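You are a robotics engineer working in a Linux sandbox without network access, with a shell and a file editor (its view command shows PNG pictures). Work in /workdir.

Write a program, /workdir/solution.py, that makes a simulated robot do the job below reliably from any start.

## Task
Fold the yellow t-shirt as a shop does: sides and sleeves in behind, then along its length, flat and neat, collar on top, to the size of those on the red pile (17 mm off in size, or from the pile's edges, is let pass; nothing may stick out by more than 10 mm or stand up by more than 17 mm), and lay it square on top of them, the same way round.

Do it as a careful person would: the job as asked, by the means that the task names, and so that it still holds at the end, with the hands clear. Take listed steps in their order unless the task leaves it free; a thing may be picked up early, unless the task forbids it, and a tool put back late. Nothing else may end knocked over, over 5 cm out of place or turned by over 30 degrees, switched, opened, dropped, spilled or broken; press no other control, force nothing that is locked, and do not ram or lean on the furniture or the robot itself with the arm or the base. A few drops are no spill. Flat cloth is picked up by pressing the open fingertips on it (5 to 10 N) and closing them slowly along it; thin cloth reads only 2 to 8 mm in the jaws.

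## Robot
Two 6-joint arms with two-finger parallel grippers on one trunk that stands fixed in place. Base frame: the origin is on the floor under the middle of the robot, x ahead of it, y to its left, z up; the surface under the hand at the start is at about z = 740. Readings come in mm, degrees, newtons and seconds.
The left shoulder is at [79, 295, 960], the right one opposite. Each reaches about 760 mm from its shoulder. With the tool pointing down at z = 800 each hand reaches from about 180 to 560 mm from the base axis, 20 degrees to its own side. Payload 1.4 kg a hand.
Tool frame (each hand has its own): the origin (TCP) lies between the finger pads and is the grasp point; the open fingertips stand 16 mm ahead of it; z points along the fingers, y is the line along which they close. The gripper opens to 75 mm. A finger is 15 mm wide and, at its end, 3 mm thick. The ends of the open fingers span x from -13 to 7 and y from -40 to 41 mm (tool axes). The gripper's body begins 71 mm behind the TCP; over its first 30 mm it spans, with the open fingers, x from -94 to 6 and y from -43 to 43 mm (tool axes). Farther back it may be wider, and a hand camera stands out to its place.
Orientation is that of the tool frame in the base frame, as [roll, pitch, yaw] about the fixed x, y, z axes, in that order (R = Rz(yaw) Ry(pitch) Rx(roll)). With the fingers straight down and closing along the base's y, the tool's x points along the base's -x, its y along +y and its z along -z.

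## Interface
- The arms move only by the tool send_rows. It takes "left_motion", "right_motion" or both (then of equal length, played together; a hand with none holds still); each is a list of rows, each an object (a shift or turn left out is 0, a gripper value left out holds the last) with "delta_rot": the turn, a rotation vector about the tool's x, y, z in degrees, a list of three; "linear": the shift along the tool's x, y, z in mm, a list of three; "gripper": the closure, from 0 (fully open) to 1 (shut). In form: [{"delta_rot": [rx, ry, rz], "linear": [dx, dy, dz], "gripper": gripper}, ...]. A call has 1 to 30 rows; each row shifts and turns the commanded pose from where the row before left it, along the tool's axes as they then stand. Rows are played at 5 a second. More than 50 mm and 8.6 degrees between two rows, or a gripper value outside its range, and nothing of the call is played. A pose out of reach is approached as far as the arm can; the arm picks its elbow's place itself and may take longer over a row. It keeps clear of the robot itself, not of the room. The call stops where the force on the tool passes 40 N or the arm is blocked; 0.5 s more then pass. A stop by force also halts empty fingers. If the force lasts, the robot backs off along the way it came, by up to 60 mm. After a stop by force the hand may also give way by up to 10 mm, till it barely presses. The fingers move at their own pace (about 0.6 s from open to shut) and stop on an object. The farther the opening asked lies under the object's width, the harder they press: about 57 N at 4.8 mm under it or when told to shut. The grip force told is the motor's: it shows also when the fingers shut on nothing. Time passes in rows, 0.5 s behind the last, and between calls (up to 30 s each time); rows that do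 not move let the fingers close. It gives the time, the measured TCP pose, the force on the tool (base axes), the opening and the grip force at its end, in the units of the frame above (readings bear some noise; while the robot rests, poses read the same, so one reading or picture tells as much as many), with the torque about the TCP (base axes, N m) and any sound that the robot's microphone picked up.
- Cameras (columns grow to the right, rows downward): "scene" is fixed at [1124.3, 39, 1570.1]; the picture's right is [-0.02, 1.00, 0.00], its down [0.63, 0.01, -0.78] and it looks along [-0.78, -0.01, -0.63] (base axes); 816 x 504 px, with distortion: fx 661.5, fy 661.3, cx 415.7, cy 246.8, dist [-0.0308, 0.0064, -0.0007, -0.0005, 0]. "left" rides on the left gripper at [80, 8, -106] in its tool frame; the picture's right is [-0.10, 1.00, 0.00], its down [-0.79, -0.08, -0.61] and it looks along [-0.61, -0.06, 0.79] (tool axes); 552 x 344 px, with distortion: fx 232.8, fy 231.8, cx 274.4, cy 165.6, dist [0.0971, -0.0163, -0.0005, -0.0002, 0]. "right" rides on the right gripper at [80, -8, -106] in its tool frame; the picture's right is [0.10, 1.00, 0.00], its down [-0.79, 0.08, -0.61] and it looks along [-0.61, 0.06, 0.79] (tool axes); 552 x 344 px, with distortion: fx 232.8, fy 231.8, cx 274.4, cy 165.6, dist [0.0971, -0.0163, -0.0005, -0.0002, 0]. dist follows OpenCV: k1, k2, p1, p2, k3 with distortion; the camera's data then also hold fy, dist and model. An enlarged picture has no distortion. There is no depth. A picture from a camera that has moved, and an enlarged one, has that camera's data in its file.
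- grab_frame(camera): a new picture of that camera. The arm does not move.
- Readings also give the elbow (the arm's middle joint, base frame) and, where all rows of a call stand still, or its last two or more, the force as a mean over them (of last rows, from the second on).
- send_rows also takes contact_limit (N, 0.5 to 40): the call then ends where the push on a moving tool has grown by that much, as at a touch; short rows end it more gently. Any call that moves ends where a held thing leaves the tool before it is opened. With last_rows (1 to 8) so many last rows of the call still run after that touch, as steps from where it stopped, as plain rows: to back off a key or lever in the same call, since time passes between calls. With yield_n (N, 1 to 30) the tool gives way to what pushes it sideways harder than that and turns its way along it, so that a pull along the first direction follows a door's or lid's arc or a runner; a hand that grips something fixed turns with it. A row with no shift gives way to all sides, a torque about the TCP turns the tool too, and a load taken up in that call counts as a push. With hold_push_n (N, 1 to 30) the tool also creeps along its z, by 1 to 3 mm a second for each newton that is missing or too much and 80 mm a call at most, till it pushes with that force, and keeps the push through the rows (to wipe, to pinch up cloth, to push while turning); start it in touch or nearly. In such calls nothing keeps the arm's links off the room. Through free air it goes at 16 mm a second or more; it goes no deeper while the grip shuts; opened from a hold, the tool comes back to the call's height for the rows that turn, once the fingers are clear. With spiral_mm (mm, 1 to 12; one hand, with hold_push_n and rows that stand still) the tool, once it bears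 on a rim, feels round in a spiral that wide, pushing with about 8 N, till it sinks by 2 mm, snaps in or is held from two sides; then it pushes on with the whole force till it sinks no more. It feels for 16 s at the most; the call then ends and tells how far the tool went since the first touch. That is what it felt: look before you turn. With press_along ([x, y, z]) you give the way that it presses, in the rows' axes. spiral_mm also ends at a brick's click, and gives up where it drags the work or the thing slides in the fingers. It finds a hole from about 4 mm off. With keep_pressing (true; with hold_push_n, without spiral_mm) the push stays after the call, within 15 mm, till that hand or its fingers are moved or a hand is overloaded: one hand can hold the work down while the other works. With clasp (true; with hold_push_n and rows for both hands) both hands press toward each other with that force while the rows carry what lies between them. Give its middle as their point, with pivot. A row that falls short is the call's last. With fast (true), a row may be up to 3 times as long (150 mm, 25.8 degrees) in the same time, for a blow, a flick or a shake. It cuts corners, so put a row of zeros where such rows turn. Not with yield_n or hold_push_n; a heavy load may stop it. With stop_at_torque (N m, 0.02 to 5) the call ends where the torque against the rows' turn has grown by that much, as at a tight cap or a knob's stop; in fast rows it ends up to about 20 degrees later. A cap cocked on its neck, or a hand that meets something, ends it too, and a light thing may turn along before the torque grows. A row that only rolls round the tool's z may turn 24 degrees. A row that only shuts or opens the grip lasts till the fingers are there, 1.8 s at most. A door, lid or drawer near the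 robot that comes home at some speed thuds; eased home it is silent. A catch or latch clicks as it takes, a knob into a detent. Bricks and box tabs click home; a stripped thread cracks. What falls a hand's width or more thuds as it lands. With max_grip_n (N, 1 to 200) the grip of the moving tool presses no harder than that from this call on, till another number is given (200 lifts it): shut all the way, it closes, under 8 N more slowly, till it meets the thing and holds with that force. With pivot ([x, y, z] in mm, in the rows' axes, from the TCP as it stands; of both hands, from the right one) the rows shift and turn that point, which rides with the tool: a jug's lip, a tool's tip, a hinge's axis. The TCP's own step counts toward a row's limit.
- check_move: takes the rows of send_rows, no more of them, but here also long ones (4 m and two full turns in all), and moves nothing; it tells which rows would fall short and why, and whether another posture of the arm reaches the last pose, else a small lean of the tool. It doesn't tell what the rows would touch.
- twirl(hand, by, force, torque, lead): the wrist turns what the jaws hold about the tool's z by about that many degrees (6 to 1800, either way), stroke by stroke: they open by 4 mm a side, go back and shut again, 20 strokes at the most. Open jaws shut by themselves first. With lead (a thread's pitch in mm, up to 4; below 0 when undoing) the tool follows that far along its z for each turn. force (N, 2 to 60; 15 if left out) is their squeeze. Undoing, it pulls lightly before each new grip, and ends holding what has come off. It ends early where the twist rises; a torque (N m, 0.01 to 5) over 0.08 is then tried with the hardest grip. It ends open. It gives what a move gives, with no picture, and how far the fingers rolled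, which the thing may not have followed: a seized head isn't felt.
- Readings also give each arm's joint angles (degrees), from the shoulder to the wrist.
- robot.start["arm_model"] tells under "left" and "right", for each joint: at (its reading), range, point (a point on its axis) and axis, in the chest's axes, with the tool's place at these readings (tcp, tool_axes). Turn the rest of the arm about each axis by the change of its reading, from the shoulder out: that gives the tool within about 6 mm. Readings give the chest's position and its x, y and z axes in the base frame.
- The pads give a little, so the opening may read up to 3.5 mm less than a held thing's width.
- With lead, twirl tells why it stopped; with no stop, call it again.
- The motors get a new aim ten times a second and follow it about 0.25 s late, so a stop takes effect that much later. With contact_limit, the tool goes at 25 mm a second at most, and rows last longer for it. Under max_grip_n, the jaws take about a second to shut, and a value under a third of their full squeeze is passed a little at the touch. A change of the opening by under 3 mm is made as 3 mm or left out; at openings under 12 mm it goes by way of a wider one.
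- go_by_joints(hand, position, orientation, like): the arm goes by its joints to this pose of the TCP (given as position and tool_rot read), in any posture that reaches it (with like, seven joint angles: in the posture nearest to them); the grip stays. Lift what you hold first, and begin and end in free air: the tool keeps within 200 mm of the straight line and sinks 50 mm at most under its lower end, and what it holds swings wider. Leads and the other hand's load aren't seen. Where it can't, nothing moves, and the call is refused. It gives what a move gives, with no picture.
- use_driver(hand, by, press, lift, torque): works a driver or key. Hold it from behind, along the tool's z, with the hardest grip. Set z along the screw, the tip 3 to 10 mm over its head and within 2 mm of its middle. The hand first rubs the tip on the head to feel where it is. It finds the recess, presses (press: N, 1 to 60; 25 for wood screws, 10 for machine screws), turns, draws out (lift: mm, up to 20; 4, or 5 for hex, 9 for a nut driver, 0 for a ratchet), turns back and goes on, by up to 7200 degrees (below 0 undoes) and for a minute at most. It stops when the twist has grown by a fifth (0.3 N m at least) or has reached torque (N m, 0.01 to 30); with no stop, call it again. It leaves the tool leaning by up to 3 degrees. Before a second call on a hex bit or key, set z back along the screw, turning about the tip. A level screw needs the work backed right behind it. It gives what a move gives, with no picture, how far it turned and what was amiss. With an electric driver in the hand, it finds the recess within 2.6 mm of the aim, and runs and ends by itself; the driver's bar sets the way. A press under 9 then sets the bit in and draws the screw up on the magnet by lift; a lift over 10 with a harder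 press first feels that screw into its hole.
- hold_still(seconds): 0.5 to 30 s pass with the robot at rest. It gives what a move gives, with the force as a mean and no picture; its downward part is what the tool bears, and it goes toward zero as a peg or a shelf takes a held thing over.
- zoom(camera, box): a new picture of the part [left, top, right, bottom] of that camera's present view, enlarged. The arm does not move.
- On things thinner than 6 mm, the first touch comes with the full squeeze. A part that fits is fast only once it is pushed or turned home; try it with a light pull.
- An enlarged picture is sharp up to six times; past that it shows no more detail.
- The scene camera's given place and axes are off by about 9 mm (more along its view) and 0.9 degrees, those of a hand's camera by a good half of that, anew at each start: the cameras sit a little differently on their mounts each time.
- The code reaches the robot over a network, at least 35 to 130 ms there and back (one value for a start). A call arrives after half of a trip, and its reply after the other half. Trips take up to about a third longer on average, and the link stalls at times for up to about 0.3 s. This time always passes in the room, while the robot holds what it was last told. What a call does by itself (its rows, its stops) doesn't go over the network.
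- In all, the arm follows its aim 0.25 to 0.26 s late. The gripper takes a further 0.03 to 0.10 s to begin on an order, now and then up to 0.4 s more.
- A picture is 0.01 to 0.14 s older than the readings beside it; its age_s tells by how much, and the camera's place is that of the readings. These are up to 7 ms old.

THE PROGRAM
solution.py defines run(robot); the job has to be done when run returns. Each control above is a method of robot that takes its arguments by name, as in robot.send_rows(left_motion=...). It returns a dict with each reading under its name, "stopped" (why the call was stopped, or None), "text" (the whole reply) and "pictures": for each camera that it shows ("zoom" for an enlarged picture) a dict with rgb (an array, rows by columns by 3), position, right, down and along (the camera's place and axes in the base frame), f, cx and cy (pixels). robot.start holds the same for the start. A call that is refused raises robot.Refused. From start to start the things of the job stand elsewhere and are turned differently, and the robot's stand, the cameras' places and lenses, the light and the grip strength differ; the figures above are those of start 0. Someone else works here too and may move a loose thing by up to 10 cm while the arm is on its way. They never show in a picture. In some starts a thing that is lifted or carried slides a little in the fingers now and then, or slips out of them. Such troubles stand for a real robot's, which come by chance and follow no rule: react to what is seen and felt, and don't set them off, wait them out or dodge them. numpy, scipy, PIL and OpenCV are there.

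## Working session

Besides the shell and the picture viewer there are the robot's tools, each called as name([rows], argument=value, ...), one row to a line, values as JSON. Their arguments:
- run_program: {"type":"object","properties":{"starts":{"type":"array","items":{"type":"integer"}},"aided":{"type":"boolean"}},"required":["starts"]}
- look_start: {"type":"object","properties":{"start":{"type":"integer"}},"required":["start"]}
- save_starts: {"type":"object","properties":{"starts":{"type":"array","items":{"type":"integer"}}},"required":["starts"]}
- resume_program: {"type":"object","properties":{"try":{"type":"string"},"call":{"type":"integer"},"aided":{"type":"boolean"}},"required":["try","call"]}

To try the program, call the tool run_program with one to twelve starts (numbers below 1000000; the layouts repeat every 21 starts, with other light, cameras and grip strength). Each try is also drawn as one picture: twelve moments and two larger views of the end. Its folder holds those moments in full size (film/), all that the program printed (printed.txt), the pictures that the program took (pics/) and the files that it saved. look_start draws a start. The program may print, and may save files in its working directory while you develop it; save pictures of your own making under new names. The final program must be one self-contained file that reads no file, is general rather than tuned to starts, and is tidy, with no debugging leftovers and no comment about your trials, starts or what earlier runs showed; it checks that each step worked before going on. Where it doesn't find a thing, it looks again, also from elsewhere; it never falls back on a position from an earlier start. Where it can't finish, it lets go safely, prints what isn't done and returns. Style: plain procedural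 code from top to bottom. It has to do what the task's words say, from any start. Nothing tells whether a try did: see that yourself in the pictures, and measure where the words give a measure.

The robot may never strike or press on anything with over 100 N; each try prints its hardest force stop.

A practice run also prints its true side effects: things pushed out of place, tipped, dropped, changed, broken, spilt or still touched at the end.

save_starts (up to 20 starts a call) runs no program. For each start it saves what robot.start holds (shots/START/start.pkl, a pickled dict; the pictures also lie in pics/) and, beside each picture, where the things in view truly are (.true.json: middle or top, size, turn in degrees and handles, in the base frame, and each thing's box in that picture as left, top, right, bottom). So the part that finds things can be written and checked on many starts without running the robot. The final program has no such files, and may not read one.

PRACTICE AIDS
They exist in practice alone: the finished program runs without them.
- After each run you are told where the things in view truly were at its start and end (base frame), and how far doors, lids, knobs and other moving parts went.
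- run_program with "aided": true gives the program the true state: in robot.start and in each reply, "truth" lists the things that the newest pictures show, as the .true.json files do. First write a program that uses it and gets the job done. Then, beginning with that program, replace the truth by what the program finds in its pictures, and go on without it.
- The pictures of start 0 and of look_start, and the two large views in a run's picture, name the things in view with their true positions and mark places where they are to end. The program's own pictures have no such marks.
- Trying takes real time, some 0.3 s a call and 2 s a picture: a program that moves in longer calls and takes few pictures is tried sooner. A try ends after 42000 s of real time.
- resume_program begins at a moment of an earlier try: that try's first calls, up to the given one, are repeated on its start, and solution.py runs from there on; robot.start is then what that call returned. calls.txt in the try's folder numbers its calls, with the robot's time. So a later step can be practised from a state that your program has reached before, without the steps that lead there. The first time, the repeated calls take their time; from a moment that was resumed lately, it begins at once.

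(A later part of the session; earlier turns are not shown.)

```bash
cd /workdir/dev; cat parts/p0_head.py parts/p1_arm.py parts/p2_sight.py
```

```text
"""Spread a crumpled yellow t-shirt, fold it as a shop does and lay it on the red pile.

Lengths are in mm and angles in degrees; places are in the robot's base frame.
"""
import itertools
from types import SimpleNamespace

import cv2
import numpy as np
from scipy import ndimage
from scipy.optimize import least_squares, minimize
from scipy.spatial import cKDTree
from scipy.spatial.transform import Rotation

HANDS = ("left", "right")
SIDE = {"left": 1, "right": -1}
OTHER = {"left": "right", "right": "left"}
TABLE_HEIGHT = 740.0


class GiveUp(Exception):
    """A step could not be done; the text says which."""


class Spoilt(GiveUp):
    """The shirt doesn't lie as it should, and has to be spread out afresh."""


# ---------------------------------------------------------------- geometry

def turn(axis, degrees):
    """Rotation matrices about x, y or z (axis 0, 1 or 2)."""
    a = np.radians(np.asarray(degrees, float))
    i, j = (axis + 1) % 3, (axis + 2) % 3
    m = np.zeros(a.shape + (3, 3))
    m[..., axis, axis] = 1
    m[..., i, i] = m[..., j, j] = np.cos(a)
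    m[..., j, i] = np.sin(a)
    m[..., i, j] = -np.sin(a)
    return m


def twist(vector):
    return Rotation.from_rotvec(vector, degrees=True).as_matrix()


def length(v):
    return np.linalg.norm(v, axis=-1)


def unit(v):
    return v / np.maximum(length(v), 1e-9)[..., None]


def bearing(v):
    return np.degrees(np.arctan2(v[..., 1], v[..., 0]))


def heading(degrees):
    a = np.radians(degrees)
    return np.stack([np.cos(a), np.sin(a)], -1)


def wrap(degrees, period=360):
    return (degrees + period / 2) % period - period / 2


def at_height(xy, z):
    xy = np.asarray(xy, float)
    return np.stack(np.broadcast_arrays(xy[..., 0], xy[..., 1], z), -1)


def to_table(pose, points):
    """Points given in a flat frame (x, y, turn), as places on the table."""
    return np.asarray(points, float) @ turn(2, pose[2])[:2, :2].T + pose[:2]


def from_table(pose, points):
    return (np.asarray(points, float) - pose[:2]) @ turn(2, pose[2])[:2, :2]


def placed(poses, points):
    """Points given in each of many flat frames, as places on the table."""
    points = np.asarray(points, float)
    along = heading(poses[:, None, 2])
    return poses[:, None, :2] + along * points[:, :1] + along[..., ::-1] * [-1, 1] * points[:, 1:]


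def moved(poses, x, y=0.0, degrees=0.0):
    """One or many flat frames, shifted along their own axes and then turned."""
    along = heading(poses[..., 2])
    return at_height(poses[..., :2] + x * along + y * along[..., ::-1] * [-1, 1], poses[..., 2] + degrees)


def mirrored(point):
    return np.array([point, point], float) * [[1, 1], [1, -1]]


def corners_of(size):
    return np.asarray(size) / 2 * [[1, 1], [-1, 1], [-1, -1], [1, -1]]


def between(a, b, count):
    """So many even steps from a, left out, to b."""
    return np.linspace(a, b, max(int(np.ceil(count)), 1) + 1)[1:]


def disk(radius):
    return cv2.getStructuringElement(cv2.MORPH_ELLIPSE, (2 * radius + 1, 2 * radius + 1))
# ---------------------------------------------------------------- the arms

JOINT_LOW = np.array([-148.0, -88, 24, -88, 20, -118])
JOINT_HIGH = np.array([173.0, 118, 175, 88, 160, 118])
STIFFNESS = np.array([80.0, 80, 80, 10, 10, 10])         # N m per radian
UPPER_ARM, FOREARM, FOREARM_CRANK, WRIST = 264.0, 252.3, 13.76, 73.8
WRIST_TO_TIP = np.array([47.0, 0, 182.5])                # tool axes; the tip is midway between the fingertips
TIP_TO_TCP = np.array([-3.0, 0, -16])
FULL_OPENING = 75.0
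PLATFORM = np.array([[-60.0, -420, 833], [180, 420, 893]])
# Balls that cover a gripper and its camera: place from the tip in tool axes, and radius.
HAND_BALLS = np.array([[77.0, 0, -122, 20], [30, 0, -140, 16], [-47, 0, -135, 34], [-12, 30, -98, 16],
                       [-12, -30, -98, 16], [-82, 30, -98, 16], [-82, -30, -98, 16], [-18, 0, -55, 18]])
BALL_RADII = np.r_[[40.0, 40, 52, 40, 40, 42, 40, 36], HAND_BALLS[:, 3]]
PARKED = np.array([-55.0, -15, 95, 75, 90, 0])


def arm_model(hand, errors):
    """An arm with these errors: of its joints (offset, sag, play), of its camera and of its root."""
    offset, sag, play, camera_shift, camera_turn, shift, tilt = np.split(errors, [6, 12, 18, 21, 24, 27])
    return SimpleNamespace(side=SIDE[hand], root=[60, 300 * SIDE[hand], 960] + shift, upright=twist(np.r_[tilt, 0]),
                           offset=offset, sag=sag, play=play, camera_shift=camera_shift, camera_turn=camera_turn)


AS_TOLD = {hand: arm_model(hand, np.zeros(29)) for hand in HANDS}


def arm_chain(arm, q):
    """For joint angles: a point on each joint's axis, the axes, the tip's place and the tool's axes."""
    q, s = np.moveaxis(np.asarray(q, float), -1, 0), arm.side
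    plane = arm.upright @ turn(2, -s * q[0])
    shoulder = arm.root + 20 * plane[..., 0]
    elbow = shoulder + UPPER_ARM * (plane @ turn(1, q[1]))[..., 2]
    knuckle = elbow + FOREARM * (plane @ turn(1, q[1] + q[2] - FOREARM_CRANK))[..., 2]
    pitched = plane @ turn(1, q[1] + q[2] + q[3])
    wrist = knuckle + WRIST * pitched[..., 2]
    tool = pitched @ turn(0, -s * (q[4] - 90)) @ turn(2, -s * q[5])
    points = np.stack([shoulder - 20 * plane[..., 0], shoulder, elbow, knuckle, wrist, wrist], -2)
    axes = np.stack([-s * plane[..., 2]] + 3 * [plane[..., 1]] + [-s * pitched[..., 0], -s * tool[..., 2]], -2)
    return points, axes, wrist + tool @ WRIST_TO_TIP, tool


def tip_pose(arm, q):
    return arm_chain(arm, q)[2:]


def joints_for(arm, tip, tool):
    """Joint angles for a pose; beyond the arm's reach the elbow comes out straight, outside its range."""
    s = arm.side
    wrist = (tip - tool @ WRIST_TO_TIP - arm.root) @ arm.upright
    swing = bearing(wrist)
    m = turn(2, -swing) @ (arm.upright.T @ tool)
    pitch = (np.arctan2(m[..., 0, 2], m[..., 2, 2]) + 1) % (2 * np.pi) - 1
    out = length(wrist[..., :2]) - 20 - WRIST * np.sin(pitch)
    up = wrist[..., 2] - WRIST * np.cos(pitch)
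    bend = np.arccos(np.clip((out ** 2 + up ** 2 - UPPER_ARM ** 2 - FOREARM ** 2) / (2 * UPPER_ARM * FOREARM), -1, 1))
    shoulder = np.degrees(np.arctan2(out, up) - np.arctan2(FOREARM * np.sin(bend), UPPER_ARM + FOREARM * np.cos(bend)))
    elbow = np.degrees(bend) + FOREARM_CRANK
    return np.stack([-s * swing, shoulder, elbow, np.degrees(pitch) - shoulder - elbow,
                     90 + s * np.degrees(np.arcsin(np.clip(m[..., 1, 2], -1, 1))),
                     -s * np.degrees(np.arctan2(m[..., 1, 0], m[..., 1, 1]))], -1)


def pointing_down(yaw, lean=0.0, roll=0.0):
    """Tool axes with the fingers down and leaning toward yaw; with no roll the jaws close across that way."""
    return turn(2, yaw) @ turn(1, 180 - np.asarray(lean, float)) @ turn(2, roll)


def joint_room(arm, q):
    return np.minimum(q - arm.offset - JOINT_LOW, JOINT_HIGH - q + arm.offset).min(-1)


def arm_balls(arm, q):
    points, axes, tip, tool = arm_chain(arm, q)
    _, shoulder, elbow, knuckle, wrist, _ = np.moveaxis(points, -2, 0)
    links = [(2 * shoulder + elbow) / 3, (shoulder + 2 * elbow) / 3, elbow, (2 * elbow + knuckle) / 3,
             (elbow + 2 * knuckle) / 3, knuckle, wrist + 60 * arm.side * axes[..., 4, :], wrist]
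    return np.concatenate([np.stack(links, -2), tip[..., None, :] + HAND_BALLS[:, :3] @ np.swapaxes(tool, -1, -2)], -2)


def room_around(balls, floor):
    """Least gap from an arm to the robot's platform and to the level `floor`."""
    outside = np.maximum(np.maximum(PLATFORM[0] - balls, balls - PLATFORM[1]), 0)
    return (np.minimum(length(outside) - 14, balls[..., 2] - floor) - BALL_RADII)[..., 2:].min(-1)


def room_between(balls, others):
    squares = (balls ** 2).sum(-1)[..., None] + (others ** 2).sum(-1)[..., None, :] - 2 * balls @ np.swapaxes(others, -1, -2)
    return (np.sqrt(np.abs(squares)) - BALL_RADII[:, None] - BALL_RADII).min((-1, -2))


def weight_torques(arm, q):
    """Torque of the arm's own weight about each joint, N m."""
    points, axes, _, tool = arm_chain(arm, q)
    _, shoulder, elbow, knuckle, wrist, _ = np.moveaxis(points, -2, 0)
    masses = [(1.4, (shoulder + elbow) / 2), (0.95, (elbow + knuckle) / 2), (0.46, 0.2 * knuckle + 0.8 * wrist),
              (0.38, wrist), (0.7, wrist + tool @ [5, 0, 80])]
    return sum((np.cross(place[..., None, :] - points, [0, 0, -0.00981 * mass]) * axes).sum(-1) * (np.arange(6) <= link)
               for link, (mass, place) in enumerate(masses, 1))


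def joint_error(arm, torques):
    """How far the joints truly stand from their readings."""
    return arm.offset + arm.sag * torques + arm.play * np.tanh(torques / 0.05)


def pushing(arm, q, force):
    """The joint aim with which the soft arm, held at q, pushes its tip with this force."""
    points, axes, tip, _ = arm_chain(arm, q)
    return q + np.degrees((np.cross(tip[..., None, :] - points, force) * axes).sum(-1) / 1000 / STIFFNESS)


def as_read(arm, q):
    return q - joint_error(arm, weight_torques(arm, q))


def as_true(arm, q):
    return q + joint_error(arm, weight_torques(arm, q))


def read_joints(reply, hand):
    tool = Rotation.from_euler("xyz", reply[hand + "_tool_rot"], degrees=True).as_matrix()
    return joints_for(AS_TOLD[hand], reply[hand + "_position"] - tool @ TIP_TO_TCP, tool)


def joints_now(bot, hand):
    return as_true(bot.arms[hand], read_joints(bot.reply, hand))


def joints_aimed(bot, hand):
    return as_true(bot.arms[hand], bot.aim[hand])


def tip_now(bot, hand):
    return tip_pose(bot.arms[hand], joints_now(bot, hand))[0]


def row_steps(hand, path):
    """Shifts and turns of the TCP, in its own axes, along a path of joint angles."""
    tip, tool = tip_pose(AS_TOLD[hand], path)
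    back = np.swapaxes(tool[:-1], 1, 2)
    shifts = (back @ np.diff(tip + tool @ TIP_TO_TCP, axis=0)[..., None])[..., 0]
    return shifts, Rotation.from_matrix(back @ tool[1:]).as_rotvec(degrees=True)


def play(bot, paths, openings=(), speed=220.0):
    """Move the hands together through true joint angles, with an opening (or None) for each step.

    Steps too long for one row at this speed (mm a second, one for all steps or for each) are divided.
    Tells whether the move ran to its end.
    """
    count = max(len(path) for path in paths.values())
    paths = {hand: np.vstack([bot.aim[hand], as_read(bot.arms[hand], np.array(path))])[np.minimum(np.arange(count + 1), len(path))]
             for hand, path in paths.items()}
    parts = np.ones(count, int)
    for hand, path in paths.items():
        beyond_reach = np.maximum(JOINT_LOW[2] - path[1:, 2:3], 0)
        path[1:] = np.clip(path[1:] + beyond_reach * [0, -0.5, 1, -0.5, 0, 0], JOINT_LOW, JOINT_HIGH - 1.5)
        shifts, turns = row_steps(hand, path)
        parts = np.maximum(parts, np.ceil(np.maximum(5 * length(shifts) / speed, length(turns) / 17) - 0.1).astype(int))
    rows = {}
    for hand, path in paths.items():
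        fine = np.vstack([path[:1]] + [between(a, b, n) for a, b, n in zip(path, path[1:], parts)])
        rows[hand] = [{"linear": s.tolist(), "delta_rot": t.tolist()} for s, t in zip(*row_steps(hand, fine))]
        for index, opening in zip(np.cumsum(parts) - parts, openings):
            if opening is not None:
                rows[hand][index]["gripper"] = float(1 - opening / FULL_OPENING)
        bot.aim[hand] = path[-1]
    fast = any(length(row["linear"]) > 49.9 or length(row["delta_rot"]) > 8.55 for hand in rows for row in rows[hand])
    for first in range(0, parts.sum(), 30):
        bot.reply = bot.robot.send_rows(**{hand + "_motion": rows[hand][first:first + 30] for hand in rows}, fast=bool(fast))
        if bot.reply["stopped"] or "out of reach" in bot.reply["text"]:
            for hand in rows:
                bot.aim[hand] = read_joints(bot.reply, hand)
                bot.aim_lost.add(hand)
            return False
    return True


def shortfall(gaps):
    """By how much the gaps along each way (the last axis) get smaller than nothing and than they are at its ends."""
    return np.maximum(np.minimum(np.minimum(gaps[..., 0], gaps[..., -1]), 0)[..., None] - gaps, 0).max(-1)


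def travel(bot, goals, opening=None):
    """Bring hands through free air to these joint angles, by a way on which the arms meet nothing."""
    ways, balls, costs = {}, {}, {}
    for hand, arm in bot.arms.items():
        start = joints_aimed(bot, hand)
        goal = goals.get(hand, start)
        detours = np.random.default_rng(0).normal([0, -10, 0, 0, 0, 0], [22, 18, 18, 20, 15, 10], (150, 6))
        vias = np.vstack([(start + goal) / 2, start, goal, (start + goal) / 2 + detours, start + detours[:40], goal + detours[:40]])
        vias = np.clip(vias, JOINT_LOW + 4, JOINT_HIGH - 4) if hand in goals else start[None]
        q = np.swapaxes(np.concatenate([np.linspace(start, vias, 9), between(vias, goal, 8)]), 0, 1)
        own = arm_balls(arm, q)
        cost = (shortfall(room_around(own, bot.table_z + 60) - 5) + shortfall(tip_pose(arm, q)[0][..., 2] - bot.table_z - 130)
                + (np.diff(q, axis=1) ** 2).sum((1, 2)) / 500)
        kept = np.unique(np.r_[np.argsort(cost)[:90:3], np.arange(min(len(q), 3))])
        ways[hand], balls[hand], costs[hand] = q[kept], own[kept], cost[kept]
    total = costs["left"][:, None] + costs["right"] + shortfall(room_between(balls["left"][:, None], balls["right"]) - 28)
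    best = dict(zip(HANDS, np.unravel_index(total.argmin(), total.shape)))
    return play(bot, {hand: ways[hand][best[hand], [4, 8, 12, 16]] for hand in goals}, [opening], 480)


def regain_aim(bot):
    """After a move that was cut short the commanded pose is unknown: command a known one."""
    for hand in sorted(bot.aim_lost):
        tip, tool = tip_pose(AS_TOLD[hand], bot.aim[hand])
        try:
            bot.reply = bot.robot.go_by_joints(hand=hand, position=(tip + tool @ TIP_TO_TCP).tolist(),
                                               orientation=Rotation.from_matrix(tool).as_euler("xyz", degrees=True).tolist(),
                                               like=bot.reply[hand + "_joint angles"])
            bot.aim_lost.discard(hand)
        except bot.robot.Refused:
            bot.aim[hand] = read_joints(bot.reply, hand)
# ---------------------------------------------------------------- cameras

TABLE_TINT = np.array([0.175, 0.125])                    # log green over red, and over blue
# What the open gripper hides in the left hand's picture; the right hand's is its mirror image.
GRIPPER_OUTLINE = np.array([[205, 128], [228, 135], [228, 272], [268, 272], [272, 240], [328, 240], [316, 135],
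                            [340, 118], [385, 175], [455, 225], [508, 288], [462, 344], [120, 344], [58, 280],
                            [110, 220], [170, 178]])
FINGERTIPS = np.array([[1.5, -39.5, 0], [1.5, 39.5, 0]])  # from the tip, with the gripper open
# Expected errors of an arm, in the order of arm_model, and their spread.
ARM_ERRORS = np.r_[np.zeros(6), 0, 0.05, 0.05, 0.3, 0.2, 0.2, 0, 0.1, 0.1, 0.1, 0.1, 0.15, np.zeros(9), 0, -0.9]
ARM_SPREAD = np.r_[[0.35] * 3, 2.5, 2, 2.5, 1e-3, 0.03, 0.04, 0.12, 0.15, 0.1, 1e-3, [0.05] * 5, [4] * 3, [0.35] * 3,
< truncated lines 336-421 >
...ht < (np.median(light[:8]) + np.percentile(light[-8:], 15)) / 2)
        rows, columns = np.nonzero((labels > 0) & (labels == labels[-1, light[-1].argmin()]))
        if len(rows) > 20 and rows[0] > 0:
            found[finger] = x - 28 + columns[:5].mean(), y - 24.5 + rows[:5].mean()
    return found


def make_view(bot, camera, picture):
    lens = {key: picture[key] for key in ("f", "fy", "cx", "cy", "dist") if key in picture}
    view = SimpleNamespace(camera=camera, lens=lens, rgb=picture["rgb"], told=told_pose(picture), nudge=np.zeros(3),
                           masks=colour_masks(picture["rgb"], bot.casts[camera]))
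    if camera in HANDS:
        view.q = read_joints(bot.reply, camera)
        view.torques = weight_torques(AS_TOLD[camera], view.q)
    return view


def whole_view(bot, camera, picture):
    """A camera's whole picture, with the marks in it that serve to calibrate."""
    view = make_view(bot, camera, picture)
    hidden = gripper_mask(camera) if camera in HANDS else np.zeros(view.rgb.shape[:2], bool)
    view.rim = table_rim(view.lens, view.masks[..., 0].copy(), hidden)
    return view


def snap(bot, camera):
    return whole_view(bot, camera, bot.robot.grab_frame(camera=camera)["pictures"][camera])


def camera_pose(bot, view, arm=None):
    """The true place and axes of the camera that took a view."""
    if view.camera not in HANDS:
        return view.told[0] + bot.scene_errors[:3], view.told[1] @ twist(bot.scene_errors[3:] + view.nudge)
    arm = arm or bot.arms[view.camera]
    tip, tool = tip_pose(arm, view.q + joint_error(arm, view.torques))
    place, axes = bot.mounts[view.camera]
    return tip + tool @ (place + arm.camera_shift), tool @ axes @ twist(arm.camera_turn + view.nudge)


# ---------------------------------------------------------------- calibration on the table's rim

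# Postures, the same for both arms, that work every joint while the cameras see the table.
SURVEY = np.array([[-45.0, -5, 135, 10, 120, -105], [-25, 30, 40, 55, 65, -105], [15, 35, 60, 75, 65, -90],
                   [25, 10, 35, 80, 85, -80], [0, 30, 75, 50, 60, -60], [-50, 25, 95, 80, 45, -30],
                   [35, -15, 75, 75, 65, -35], [20, 0, 90, 70, 55, 5], [30, -15, 105, 80, 100, 40],
                   [10, 50, 40, 60, 110, 70]])[::-1]


def rim_on_table(bot, view):
    """Middles and outward bearings of a view's stretches of rim."""
    place, axes = camera_pose(bot, view)
    ends = on_level(place, view.rim @ axes.T, bot.table_z)
    return ends.mean(1), bearing(ends[:, 1] - ends[:, 0]) - 90


def rim_sides(bot, view):
    return np.round((rim_on_table(bot, view)[1] - bot.table[0]) / 90).astype(int) % 4


def guess_table(bot):
    """The table as its turn and the distances of its four edges from the origin."""
    middles, outward = (np.concatenate(x) for x in zip(*(rim_on_table(bot, view) for view in bot.views)))
    middles, outward = middles[length(middles) < 1600], outward[length(middles) < 1600]
    if len(middles) < 40:
        raise GiveUp("the table's edges were not found")
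    angle = max(range(-45, 45), key=lambda a: np.exp(-(wrap(outward - a, 90) / 5) ** 2).sum())
    reaches = []
    for side in angle + 90 * np.arange(4):
        along = np.abs(wrap(outward - side)) < 15
        reaches.append(np.median(middles[along] @ heading(side)) if along.sum() > 5 else 3000.0)
    bot.table = np.array([angle] + reaches)


def rim_misfit(place, axes, rim, sides, table, table_z):
    """By what angle, in radians, rays to the rim from cameras at these places miss the table's edges."""
    outward = table[0] + 90 * sides
    normals = unit(np.cross(at_height(heading(outward) * table[1 + sides, None], table_z) - place, at_height(heading(outward + 90), 0)))
    return ((axes @ rim[..., None])[..., 0] * normals).sum(1)


def calibrate(bot, tolerances):
    """Fit the errors of both arms and all cameras, and the table's place, to the rim and fingertips seen so far."""
    spread = np.r_[ARM_SPREAD, ARM_SPREAD, SCENE_SPREAD, 20, [300] * 4, 1.5]
    expected = np.r_[ARM_ERRORS, ARM_ERRORS, np.zeros(6), bot.table, TABLE_HEIGHT]
    owned = {"left": np.arange(29), "right": np.arange(29, 58), "scene": np.arange(58, 64)}
    x = np.r_[bot.errors, bot.table, bot.table_z]

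    def misfit(x, camera):
        views = [view for view in bot.views if view.camera == camera]
        errors, firm = x[owned[camera]], []
        if camera in HANDS:
            arm, (place, axes) = arm_model(camera, errors), bot.mounts[camera]
            fingertips = pixels_of(bot.lenses[camera], (FINGERTIPS - place - arm.camera_shift) @ axes @ twist(arm.camera_turn))
            off_reading = tip_pose(arm, as_true(arm, MID_POSTURE))[0] - tip_pose(AS_TOLD[camera], MID_POSTURE)[0]
            firm = np.r_[np.nan_to_num(fingertips - bot.fingertips[camera]).ravel(), off_reading / 3]
            places, turns = camera_pose(bot, SimpleNamespace(camera=camera, nudge=0, q=np.array([view.q for view in views]),
                                                             torques=np.array([view.torques for view in views])), arm)
        else:
            places, turns = (np.array([views[0].told[0] + errors[:3]]), np.array([views[0].told[1] @ twist(errors[3:])]))
        owner = np.repeat(np.arange(len(views)), [len(view.rim) for view in views])
        rim = np.vstack([view.rim[:, 0] for view in views])
        return np.r_[rim_misfit(places[owner], turns[owner], rim, sides[camera], x[64:69], x[69]) * views[0].lens["f"], firm]

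    for tolerance in tolerances:
        sides = {camera: np.concatenate([rim_sides(bot, view) for view in bot.views if view.camera == camera]) for camera in owned}
        normal, gradient = np.eye(len(x)), (x - expected) / spread
        for camera, own in owned.items():
            now = misfit(x, camera)
            slopes = np.zeros((len(now), len(x)))
            for column in np.r_[own, 64:70]:
                slopes[:, column] = (misfit(x + 1e-4 * spread * (np.arange(len(x)) == column), camera) - now) / 1e-4
            weights = 0.5 / tolerance ** 2 / (1 + (now / tolerance) ** 2) ** 2
            weights[len(sides[camera]):] = 1 / (1 + (now[len(sides[camera]):] / 15) ** 2)
            normal += slopes.T * weights @ slopes
            gradient += slopes.T * weights @ now
        x = x - spread * np.linalg.solve(normal, gradient)
        set_errors(bot, x[:64])
        bot.table, bot.table_z = x[64:69], x[69]


def set_errors(bot, errors):
    bot.errors, bot.scene_errors = errors, errors[58:]
    bot.arms = {"left": arm_model("left", errors[:29]), "right": arm_model("right", errors[29:58])}


def settle_view(bot, view):
    """Take out what play in the joints has left of a single view's error."""
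    sides = rim_sides(bot, view)

    def misfit(nudge):
        view.nudge = nudge
        return np.r_[rim_misfit(*camera_pose(bot, view), view.rim[:, 0], sides, bot.table, bot.table_z) * view.lens["f"], nudge / 0.2]

    view.nudge = least_squares(misfit, np.zeros(3), loss="cauchy", f_scale=1.5, max_nfev=12).x


def table_room(bot, points):
    """How far points lie inside the table's rim."""
    return (bot.table[1:] - points @ heading(bot.table[0] + 90 * np.arange(4)).T).min(-1)


def wake(robot):
    """All that the program knows about the robot, set up from the start's readings."""
    start = robot.start
    bot = SimpleNamespace(robot=robot, reply=start, aim={hand: read_joints(start, hand) for hand in HANDS}, aim_lost=set(),
                          table=None, table_z=TABLE_HEIGHT, pile=None, mounts={}, lenses={}, fingertips={},
                          casts={camera: colour_cast(picture["rgb"]) for camera, picture in start["pictures"].items()})
    set_errors(bot, np.r_[ARM_ERRORS, ARM_ERRORS, np.zeros(6)])
    for hand in HANDS:
        tip, tool = tip_pose(AS_TOLD[hand], bot.aim[hand])
        place, axes = told_pose(start["pictures"][hand])
        bot.mounts[hand] = tool.T @ (place - tip), tool.T @ axes
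        bot.lenses[hand] = start["pictures"][hand]
    bot.views = [whole_view(bot, camera, picture) for camera, picture in start["pictures"].items()]
    bot.lookouts = {hand: lookouts(hand) for hand in HANDS}
    return bot


def survey(bot):
    for posture in SURVEY:
        travel(bot, {hand: posture for hand in HANDS}, FULL_OPENING)
        bot.views += [snap(bot, hand) for hand in HANDS]
    bot.fingertips = {hand: fingertip_pixels(bot, hand) for hand in HANDS}
    guess_table(bot)
    calibrate(bot, (20, 12, 7, 4, 2, 1.2, 1))


# ---------------------------------------------------------------- the table seen from above

CELL = 2.0
MAP_ORIGIN = np.array([-200.0, -900.0])
MAP_SHAPE = (600, 900)


def map_points(cells):
    return MAP_ORIGIN + CELL * np.asarray(cells, float)


def map_value(layer, points):
    return ndimage.map_coordinates(layer, np.moveaxis((points - MAP_ORIGIN) / CELL, -1, 0), order=1, output=float, mode="nearest")


def lookouts(hand):
    """Postures from which a hand can look, high above the table and on its own side of the robot."""
    q = np.random.default_rng(0).uniform([-75, -30, 30, 30, 35, -110], [45, 60, 130, 82, 145, 110], (12000, 6))
    balls = arm_balls(AS_TOLD[hand], q)
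    tip, tool = tip_pose(AS_TOLD[hand], q)
    return q[(room_around(balls, 930) > 10) & (tip[:, 2] > 930) & ((SIDE[hand] * balls[..., 1] - BALL_RADII).min(1) > 20)
             & (SIDE[hand] * tip[:, 1] > 60) & (balls[:, 5:, 0].min(1) > 90) & (tool[:, 2, 2] < -0.6)][:2500]


def sight_quality(bot, hand, postures, points):
    """How well a hand's camera sees each point from each posture: 0 for not at all, 1 for straight from above."""
    tip, tool = tip_pose(bot.arms[hand], postures)
    place = tip + tool @ bot.mounts[hand][0]
    sight = points - place[:, None]
    clear = np.pad(~ndimage.binary_dilation(gripper_mask(hand), iterations=5)[10:-10, 10:-10], 10)
    x, y = np.moveaxis(np.clip(pixels_of(bot.lenses[hand], sight @ (tool @ bot.mounts[hand][1])), 0, [551, 343]).astype(int), -1, 0)
    seen = clear[y, x]
    for z in PLATFORM[:, 2]:
        crossing = place[:, None, :2] + sight[..., :2] * (z - place[:, None, 2:]) / sight[..., 2:]
        seen &= ((crossing < PLATFORM[0, :2]) | (crossing > PLATFORM[1, :2])).any(-1)
    return seen * (0.3 + 0.7 * (sight[..., 2] / length(sight)) ** 2)


def look_at(bot, points, views, hands=HANDS):
    """New views of places on the table, from the postures that add most to the given views.

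    Gives none where these already show the places about as well as they can be seen.
    """
    points = at_height(points[np.linspace(0, len(points) - 1, 120).astype(int)], bot.table_z)
    quality = {hand: sight_quality(bot, hand, bot.lookouts[hand], points) for hand in hands}
    covered = {hand: np.zeros(len(points)) for hand in HANDS}
    for view in views:
        if view.camera in HANDS:
            seen = sight_quality(bot, view.camera, as_true(bot.arms[view.camera], view.q)[None], points)[0]
            covered[view.camera] = np.maximum(covered[view.camera], seen)
    best = np.max([quality[hand].max(0) for hand in hands], 0)
    if len(views) > 3 and (np.maximum(*covered.values()) < 0.78 * best).sum() < 2:
        return []
    goals = {}
    for hand in sorted(hands, key=lambda h: -quality[h].sum(1).max()):
        gain = (np.maximum(quality[hand] - np.maximum(*covered.values()), 0) ** 1.5
                + 0.1 * np.maximum(quality[hand] - covered[hand], 0) + 0.02 * quality[hand]).sum(1)
        goals[hand] = bot.lookouts[hand][gain.argmax()]
        covered[hand] = np.maximum(covered[hand], quality[hand][gain.argmax()])
    travel(bot, goals, FULL_OPENING)
    if hands == HANDS:
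        regain_aim(bot)
    new = [snap(bot, hand) for hand in hands]
    if len(bot.views) < 50 and hands == HANDS:
        bot.views += new
        calibrate(bot, (1,))
    for view in new:
        settle_view(bot, view)
    return new


def seen_at(bot, view, layer, points):
    """What a layer of a view shows at a grid of points in space; 0 outside the picture."""
    place, axes = camera_pose(bot, view)
    pixels = pixels_of(view.lens, (points - place.astype(np.float32)) @ axes.astype(np.float32))
    return cv2.remap(layer, pixels.astype(np.float32), None, cv2.INTER_LINEAR)


def colour_map(bot, views, colour, z):
    """The largest patch at height z that some view shows in a colour (1 yellow, 2 red) and none shows as bare."""
    points = at_height(map_points(np.moveaxis(np.indices(MAP_SHAPE), 0, -1)), z).astype(np.float32)
    shown = np.zeros(MAP_SHAPE + (3,), bool)
    for view in views:
        masks = view.masks.copy()
        if view.camera not in HANDS:
            masks[..., 0] = cv2.erode(masks[..., 0], disk(2))
        shown |= seen_at(bot, view, masks, points) > [230, 127, 127]
    bare = shown[..., 0] | (shown[..., 2] if colour == 1 and z > bot.pile.top else False)
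    patch = shown[..., colour] & ~bare & (table_room(bot, points[..., :2]) > (12 if colour == 2 else -8))
    patch = cv2.morphologyEx(patch.astype(np.uint8), cv2.MORPH_CLOSE, disk(1))
    labels, count = ndimage.label(cv2.morphologyEx(patch, cv2.MORPH_OPEN, disk(1)))
    largest = 1 + np.argmax(np.bincount(labels.ravel(), minlength=2)[1:])
    return ndimage.binary_fill_holes(labels == largest)


def outline_of(patch):
    """The rim of a patch as points about 4 mm apart, counter-clockwise."""
    contour = max(cv2.findContours(patch.astype(np.uint8), cv2.RETR_EXTERNAL, cv2.CHAIN_APPROX_NONE)[0], key=len)
    return map_points(ndimage.gaussian_filter1d(contour[:, 0, ::-1].astype(float), 1, axis=0, mode="wrap"))[::2]


def shape_of(patch):
    """A patch with its outline, its cells and a map of the distance from it (below 0 inside)."""
    inside, outside = (cv2.distanceTransform(x.astype(np.uint8), cv2.DIST_L2, 5) for x in (patch, ~patch))
    return SimpleNamespace(patch=patch, outline=outline_of(patch), points=map_points(np.argwhere(patch)),
                           distance=CELL * np.where(patch, 0.5 - inside, outside - 0.5))


def find_patch(bot, colour, z, near, name):
    """Look for a coloured thing round the points `near`, or all over the table; look again till it is seen whole."""
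    everywhere = np.mgrid[100:800:35, -750:750:35].reshape(2, -1).T.astype(float)
    everywhere = everywhere[table_room(bot, everywhere) > 0]
    views, shape = [], None
    for _ in range(6):
        new = look_at(bot, everywhere if near is None else near, views)
        if not new:
            break
        views += new if views else [snap(bot, "scene")] + new
        patch = colour_map(bot, views, colour, z)
        shape = shape_of(patch) if patch.sum() * CELL ** 2 > 8000 else None
        near = None if shape is None else map_points(np.argwhere(np.abs(shape.distance - 10) < 15))
    if shape is None:
        raise GiveUp(f"the {name} was not found")
    shape.views = views
    return shape
```

```bash
cd /workdir/dev; sed -n 10,100p parts/p2_sight.py
```

```text
ARM_ERRORS = np.r_[np.zeros(6), 0, 0.05, 0.05, 0.3, 0.2, 0.2, 0, 0.1, 0.1, 0.1, 0.1, 0.15, np.zeros(9), 0, -0.9]
ARM_SPREAD = np.r_[[0.35] * 3, 2.5, 2, 2.5, 1e-3, 0.03, 0.04, 0.12, 0.15, 0.1, 1e-3, [0.05] * 5, [4] * 3, [0.35] * 3,
                   [20] * 3, 0.25, 0.3]
MID_POSTURE = np.array([0.0, 30, 105, 45, 90, 0])        # here the readings place the tip best
SCENE_SPREAD = np.r_[[7.0] * 3, [0.7] * 3]


def gripper_mask(hand):
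    outline = GRIPPER_OUTLINE if hand == "left" else np.c_[549 - GRIPPER_OUTLINE[:, 0], GRIPPER_OUTLINE[:, 1]]
    return cv2.fillPoly(np.zeros((344, 552), np.uint8), [outline], 1) > 0


def tints(rgb):
    level = np.log(cv2.GaussianBlur(rgb.astype(np.float32), (0, 0), 0.7) + 4)
    return level[..., 1] - level[..., 0], level[..., 1] - level[..., 2], np.exp(level[..., 1])


def colour_cast(rgb):
    """A camera's cast, judged by the green of the table."""
    over_red, over_blue, light = tints(rgb)
    table = (over_red + over_blue > 0.2) & (over_red > 0.06) & (over_blue > 0) & (light > 70)
    if table.sum() < 500:
        return np.zeros(2)
    return np.array([np.median(over_red[table]), np.median(over_blue[table])]) - TABLE_TINT


def colour_masks(rgb, cast):
    """Three layers: where a picture shows the table, the yellow shirt and the red shirts."""
    over_red, over_blue, light = tints(rgb)
    over_red, over_blue = over_red - cast[0], over_blue - cast[1]
    table = (over_red + over_blue > 0.16) & (over_red > -0.01) & (over_blue > 0.02) & (over_blue < 0.33) & (light > 45)
    yellow = (over_blue >= 0.33) & (over_red > -0.08 - 0.3 * over_blue) & (over_red < 0.1)
    red = (over_red < -0.25) & (over_blue < 0.12)
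    return np.dstack([table, yellow, red]).astype(np.uint8) * 255


def rays(lens, pixels):
    """Directions, in the camera's axes, in which these pixels look."""
    matrix = np.array([[lens["f"], 0, lens["cx"]], [0, lens.get("fy", lens["f"]), lens["cy"]], [0, 0, 1]])
    flat = cv2.undistortPoints(np.asarray(pixels, float).reshape(-1, 1, 2), matrix,
                               np.asarray(lens.get("dist", np.zeros(5)), float))
    return unit(at_height(flat[:, 0], 1.0))


def pixels_of(lens, points):
    """Where points, given in the camera's axes, show in its picture."""
    x, y = (np.clip(points[..., i] / np.maximum(points[..., 2], 1e-3), -3, 3) for i in (0, 1))
    k1, k2, p1, p2 = (float(k) for k in lens.get("dist", np.zeros(5))[:4])
    r2 = np.minimum(x * x + y * y, 3)
    bulge = 1 + k1 * r2 + k2 * r2 * r2
    return np.stack([lens["cx"] + lens["f"] * (x * bulge + 2 * p1 * x * y + p2 * (r2 + 2 * x * x)),
                     lens["cy"] + lens.get("fy", lens["f"]) * (y * bulge + p1 * (r2 + 2 * y * y) + 2 * p2 * x * y)], -1)


def on_level(place, directions, z):
    return (place + directions * (z - place[2]) / np.minimum(directions[..., 2:], -1e-3))[..., :2]


def told_pose(picture):
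    axes = np.c_[picture["right"], picture["down"], picture["along"]]
    return np.array(picture["position"], float), Rotation.from_matrix(axes).as_matrix()


def table_rim(lens, table, hidden):
    """Short stretches of the table's rim in a picture, each as the rays to its two ends."""
    _, labels, stats, _ = cv2.connectedComponentsWithStats(cv2.morphologyEx(table, cv2.MORPH_OPEN, disk(2)))
    table = ((stats[:, 4] > 1500)[labels] & (labels > 0)).astype(np.uint8)
    contours = [c[:, 0] for c in cv2.findContours(table, cv2.RETR_EXTERNAL, cv2.CHAIN_APPROX_NONE)[0]]
    if not contours:
        return np.zeros((0, 2, 3))
    usable = np.pad(~hidden[4:-4, 4:-4], 4)
    ends = [rays(lens, ndimage.gaussian_filter1d(c.astype(float), 2, axis=0, mode="wrap")[::12]) for c in contours]
    flat = [(e[:, :2] / e[:, 2:] * lens["f"]).astype(np.float32) for e in ends]
    hull = cv2.convexHull(np.vstack(flat))
    stretches = []
    for contour, end, points in zip(contours, ends, flat):
        good = usable[contour[::12, 1], contour[::12, 0]] & [cv2.pointPolygonTest(hull, p.tolist(), True) < 4 for p in points]
        stretches.append(np.stack([end[:-1], end[1:]], 1)[good[:-1] & good[1:]])
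    return np.vstack(stretches)


def fingertip_pixels(bot, hand):
    """Where the open fingertips show: the tops of what stays dark in all of a hand's pictures. NaN if unclear."""
    place, axes = bot.mounts[hand]
    found = np.full((2, 2), np.nan)
    for finger, (x, y) in enumerate(pixels_of(bot.lenses[hand], (FINGERTIPS - place) @ axes).astype(int)):
        light = np.percentile([view.rgb[y - 24:y + 24, x - 28:x + 28, 1] for view in bot.views if view.camera == hand], 75, 0)
        labels, _ = ndimage.label(light < (np.median(light[:8]) + np.percentile(light[-8:], 15)) / 2)
        rows, columns = np.nonzero((labels > 0) & (labels == labels[-1, light[-1].argmin()]))
        if len(rows) > 20 and rows[0] > 0:
            found[finger] = x - 28 + columns[:5].mean(), y - 24.5 + rows[:5].mean()
```

```bash
cd /workdir/dev; cat parts/p2z_shape.py
```

```text
# ---------------------------------------------------------------- the shirt's shape

# One half of the flat shirt's outline in its own frame: x toward the collar, from the collar's top.
SHIRT_LENGTH, HALF_WIDTH = 430.0, 155.0
HALF_SHIRT = np.array([[-16.0, 0], [-12, 30], [0, 53], [-38, 134], [-72, 190], [-109, 243], [-189, 201], [-173, 157],
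                       [-SHIRT_LENGTH, HALF_WIDTH], [-SHIRT_LENGTH, 0]])
CUFF, HEM_CORNER = HALF_SHIRT[5:7].mean(0), HALF_SHIRT[8]
SHIRT_CORNERS = np.vstack([HALF_SHIRT, HALF_SHIRT[-2::-1] * [1, -1]])
SHIRT_RIM = np.vstack([between(a, b, length(b - a) / 7) for a, b in zip(SHIRT_CORNERS, SHIRT_CORNERS[1:])])
RIM_X, RIM_Y = SHIRT_RIM.T
TOP_RIM = RIM_X > -200
YOKE_RIM = RIM_X > -50
HEM_RIM = RIM_X < -270
BODY_RIM = (RIM_X < -235) | (RIM_X > -22)
CUFF_RIM = (SHIRT_RIM @ [-0.47, 0.88] > 238) & TOP_RIM


def outward(outline, reach):
    """Bearings of a counter-clockwise outline's outer side."""
    return bearing(np.roll(outline, -reach, 0) - np.roll(outline, reach, 0)) - 90


def rim_gaps(shirt, pose):
    """For each point of the flat shirt's rim: how far outside the cloth it lies, and how well on the outline (0 to 1)."""
    places = to_table(pose, SHIRT_RIM)
    nearest = cKDTree(shirt.outline).query(places)[1]
    skew = wrap(outward(shirt.outline, 3)[nearest] - outward(SHIRT_RIM, 2) - pose[2])
    gaps = map_value(shirt.distance, places)
    return gaps, np.exp(-(gaps / 9) ** 2 - (skew / 30) ** 2)


def settle_pose(shirt, pose, points):
    return least_squares(lambda p: map_value(shirt.distance, to_table(p, points)), pose, loss="cauchy", f_scale=4,
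                         x_scale=[1, 1, 0.3], max_nfev=25).x


def match_rim(shirt, part, angles=np.arange(0, 360, 3.0)):
    """The pose in which a part of the flat shirt's rim lies best on the outline, and the share of it that does."""
    outline, bearings = shirt.outline[::2], outward(shirt.outline, 3)[::2]
    points, middle = SHIRT_RIM[part], SHIRT_RIM[part].mean(0)
    corner = outline.mean(0) - 600
    peaks = []
    for angle in angles:
        seen, model = np.nonzero(np.abs(wrap(bearings[:, None] - outward(SHIRT_RIM, 2)[part] - angle)) < 20)
        middles = outline[seen] - to_table(np.array([0, 0, angle]), points[model] - middle)
        votes = np.bincount(np.clip((middles - corner) / 6, 0, 199).astype(int) @ [200, 1], minlength=40000)
        votes = cv2.GaussianBlur(votes.reshape(200, 200).astype(np.float32), (0, 0), 1.1)
        place = corner + 6 * (np.array(np.unravel_index(votes.argmax(), votes.shape)) + 0.5)
        peaks.append((votes.max(), moved(np.r_[place, angle], *-middle)))
    heights = np.array([height for height, _ in peaks])
    summits = np.flatnonzero(heights == ndimage.maximum_filter1d(heights, 7, mode="wrap"))
    poses = [settle_pose(shirt, peaks[i][1], points) for i in summits[np.argsort(-heights[summits])[:5]]]
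    shares = [rim_gaps(shirt, pose)[1][part].mean() for pose in poses]
    return poses[np.argmax(shares)], max(shares)


def covered(shirt, pose, low, high):
    """The share of a box, given in the frame of a pose, that is cloth."""
    points = np.mgrid[low[0]:high[0]:10, low[1]:high[1]:10].reshape(2, -1).T
    return (map_value(shirt.distance, to_table(pose, points)) < 0).mean()


def cloth_around(shirt, radius):
    """For each point of the outline, the share of a disk round it that is cloth: a quarter at a square corner."""
    counts = cKDTree(shirt.points).query_ball_point(shirt.outline, radius, return_length=True)
    return counts * CELL ** 2 / (np.pi * radius ** 2)


def tip_near(shirt, place, reach):
    """The sharpest point of the outline near a place on it."""
    distance = length(shirt.outline - place)
    return shirt.outline[np.argmin(np.where(distance < reach, cloth_around(shirt, 40), 1) + 0.001 * distance)]


def grip_at_tip(shirt, tip):
    """Where to pinch a tip of the outline, and the bearing along which the jaws should close."""
    inward = unit(shirt.points[length(shirt.points - tip) < 40].mean(0) - tip)
    return tip + 18 * inward, bearing(inward)


def grips_near(shirt, pose, points, inset):
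    """The points nearest to the given ones that lie so far inside the cloth, all in the frame of a pose."""
    inside = from_table(pose, shirt.points[map_value(shirt.distance, shirt.points) < -inset])
    return inside[cKDTree(inside).query(points)[1]]


def measure_folded(shape, angle):
    """A folded shirt with its collar toward about this bearing: the pose of its middle, and its length and width."""
    pose = np.r_[shape.points.mean(0), angle]
    for _ in range(4):
        x, y = from_table(pose, shape.outline).T
        facing = wrap(outward(shape.outline, 4) - pose[2])
        along = (x > x.min() + 25) & (x < x.max() - 45)
        left, right = along & (np.abs(facing - 90) < 40), along & (np.abs(facing + 90) < 40)
        bottom = (np.abs(facing) > 140) & (x < x.min() + 45)
        if min(left.sum(), right.sum(), bottom.sum()) < 5:
            raise Spoilt("the folded shirt has no clear edges")
        slopes = [np.polyfit(x[side], y[side], 1)[0] for side in (left, right)]
        low, high = np.array([np.median(x[bottom]), np.median(y[right])]), np.array([x.max(), np.median(y[left])])
        pose = moved(pose, *(low + high) / 2, np.degrees(np.arctan(np.mean(slopes))))
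    return pose, high - low


def find_pile(bot, near=None):
    seen = find_patch(bot, 2, bot.table_z + 33, near, "red pile")
    centre, size, angle = cv2.minAreaRect(seen.outline.astype(np.float32))
    pose = np.r_[centre, angle + 90 * (size[1] > size[0])]
    ends = to_table(pose, [[x * max(size) / 2, y] for x in (1, -1) for y in np.linspace(-0.4, 0.4, 17) * min(size)])
    shoulders_ahead = np.diff(map_value(seen.distance, ends).reshape(2, -1).mean(1))[0] < 0
    pose, size = measure_folded(seen, pose[2] + (0 if shoulders_ahead else 180))
    bot.pile = SimpleNamespace(pose=pose, size=size, top=bot.table_z + 42)
    dev_pile(bot)  #DEV


def find_shirt(bot, near=None, height=3):
    shirt = find_patch(bot, 1, bot.table_z + height, near, "yellow shirt")
    dev_look(bot, shirt, height)  #DEV
    return shirt


def collar_picture(bot, pose):
    """The brightness round the collar, seen from above in steps of 1 mm: rows run down from x = 25, columns along y."""
    grid = at_height(to_table(pose, np.moveaxis(np.mgrid[25:-115:-1, -90:91], 0, -1)), bot.table_z + 3)
    corners = grid[[0, 0, -1, -1], [0, -1, 0, -1]]
    postures = {hand: np.vstack([joints_now(bot, hand), bot.lookouts[hand]]) for hand in HANDS}
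    quality = {hand: sight_quality(bot, hand, postures[hand], corners).min(1) + 0.15 * (np.arange(len(postures[hand])) == 0)
               for hand in HANDS}
    hand = max(HANDS, key=lambda hand: quality[hand].max())
    if quality[hand].argmax() > 0:
        travel(bot, {hand: postures[hand][quality[hand].argmax()]})
        regain_aim(bot)
    view = snap(bot, hand)
    settle_view(bot, view)
    place, axes = camera_pose(bot, view)
    pixels = pixels_of(view.lens, (corners - place) @ axes)
    box = np.clip(np.r_[pixels.min(0) - 4, pixels.max(0) + 4], [0, 0, 20, 20], [531, 323, 551, 343])
    picture = bot.robot.zoom(camera=hand, box=box.astype(int).tolist())["pictures"]["zoom"]
    pixels = pixels_of({key: picture[key] for key in ("f", "cx", "cy")}, (grid - place) @ axes @ view.told[1].T @ told_pose(picture)[1])
    light = cv2.GaussianBlur(picture["rgb"][..., :2].mean(-1, dtype=np.float32), (0, 0), 0.8)
    return cv2.remap(light, pixels.astype(np.float32), None, cv2.INTER_LINEAR, borderMode=cv2.BORDER_REPLICATE)


def shows_front(bot, pose):
    """Whether the front of the shirt, with its deep neckline, is on top."""
    picture = collar_picture(bot, pose)
    return dev_face(bot, pose, picture)  #DEV
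```

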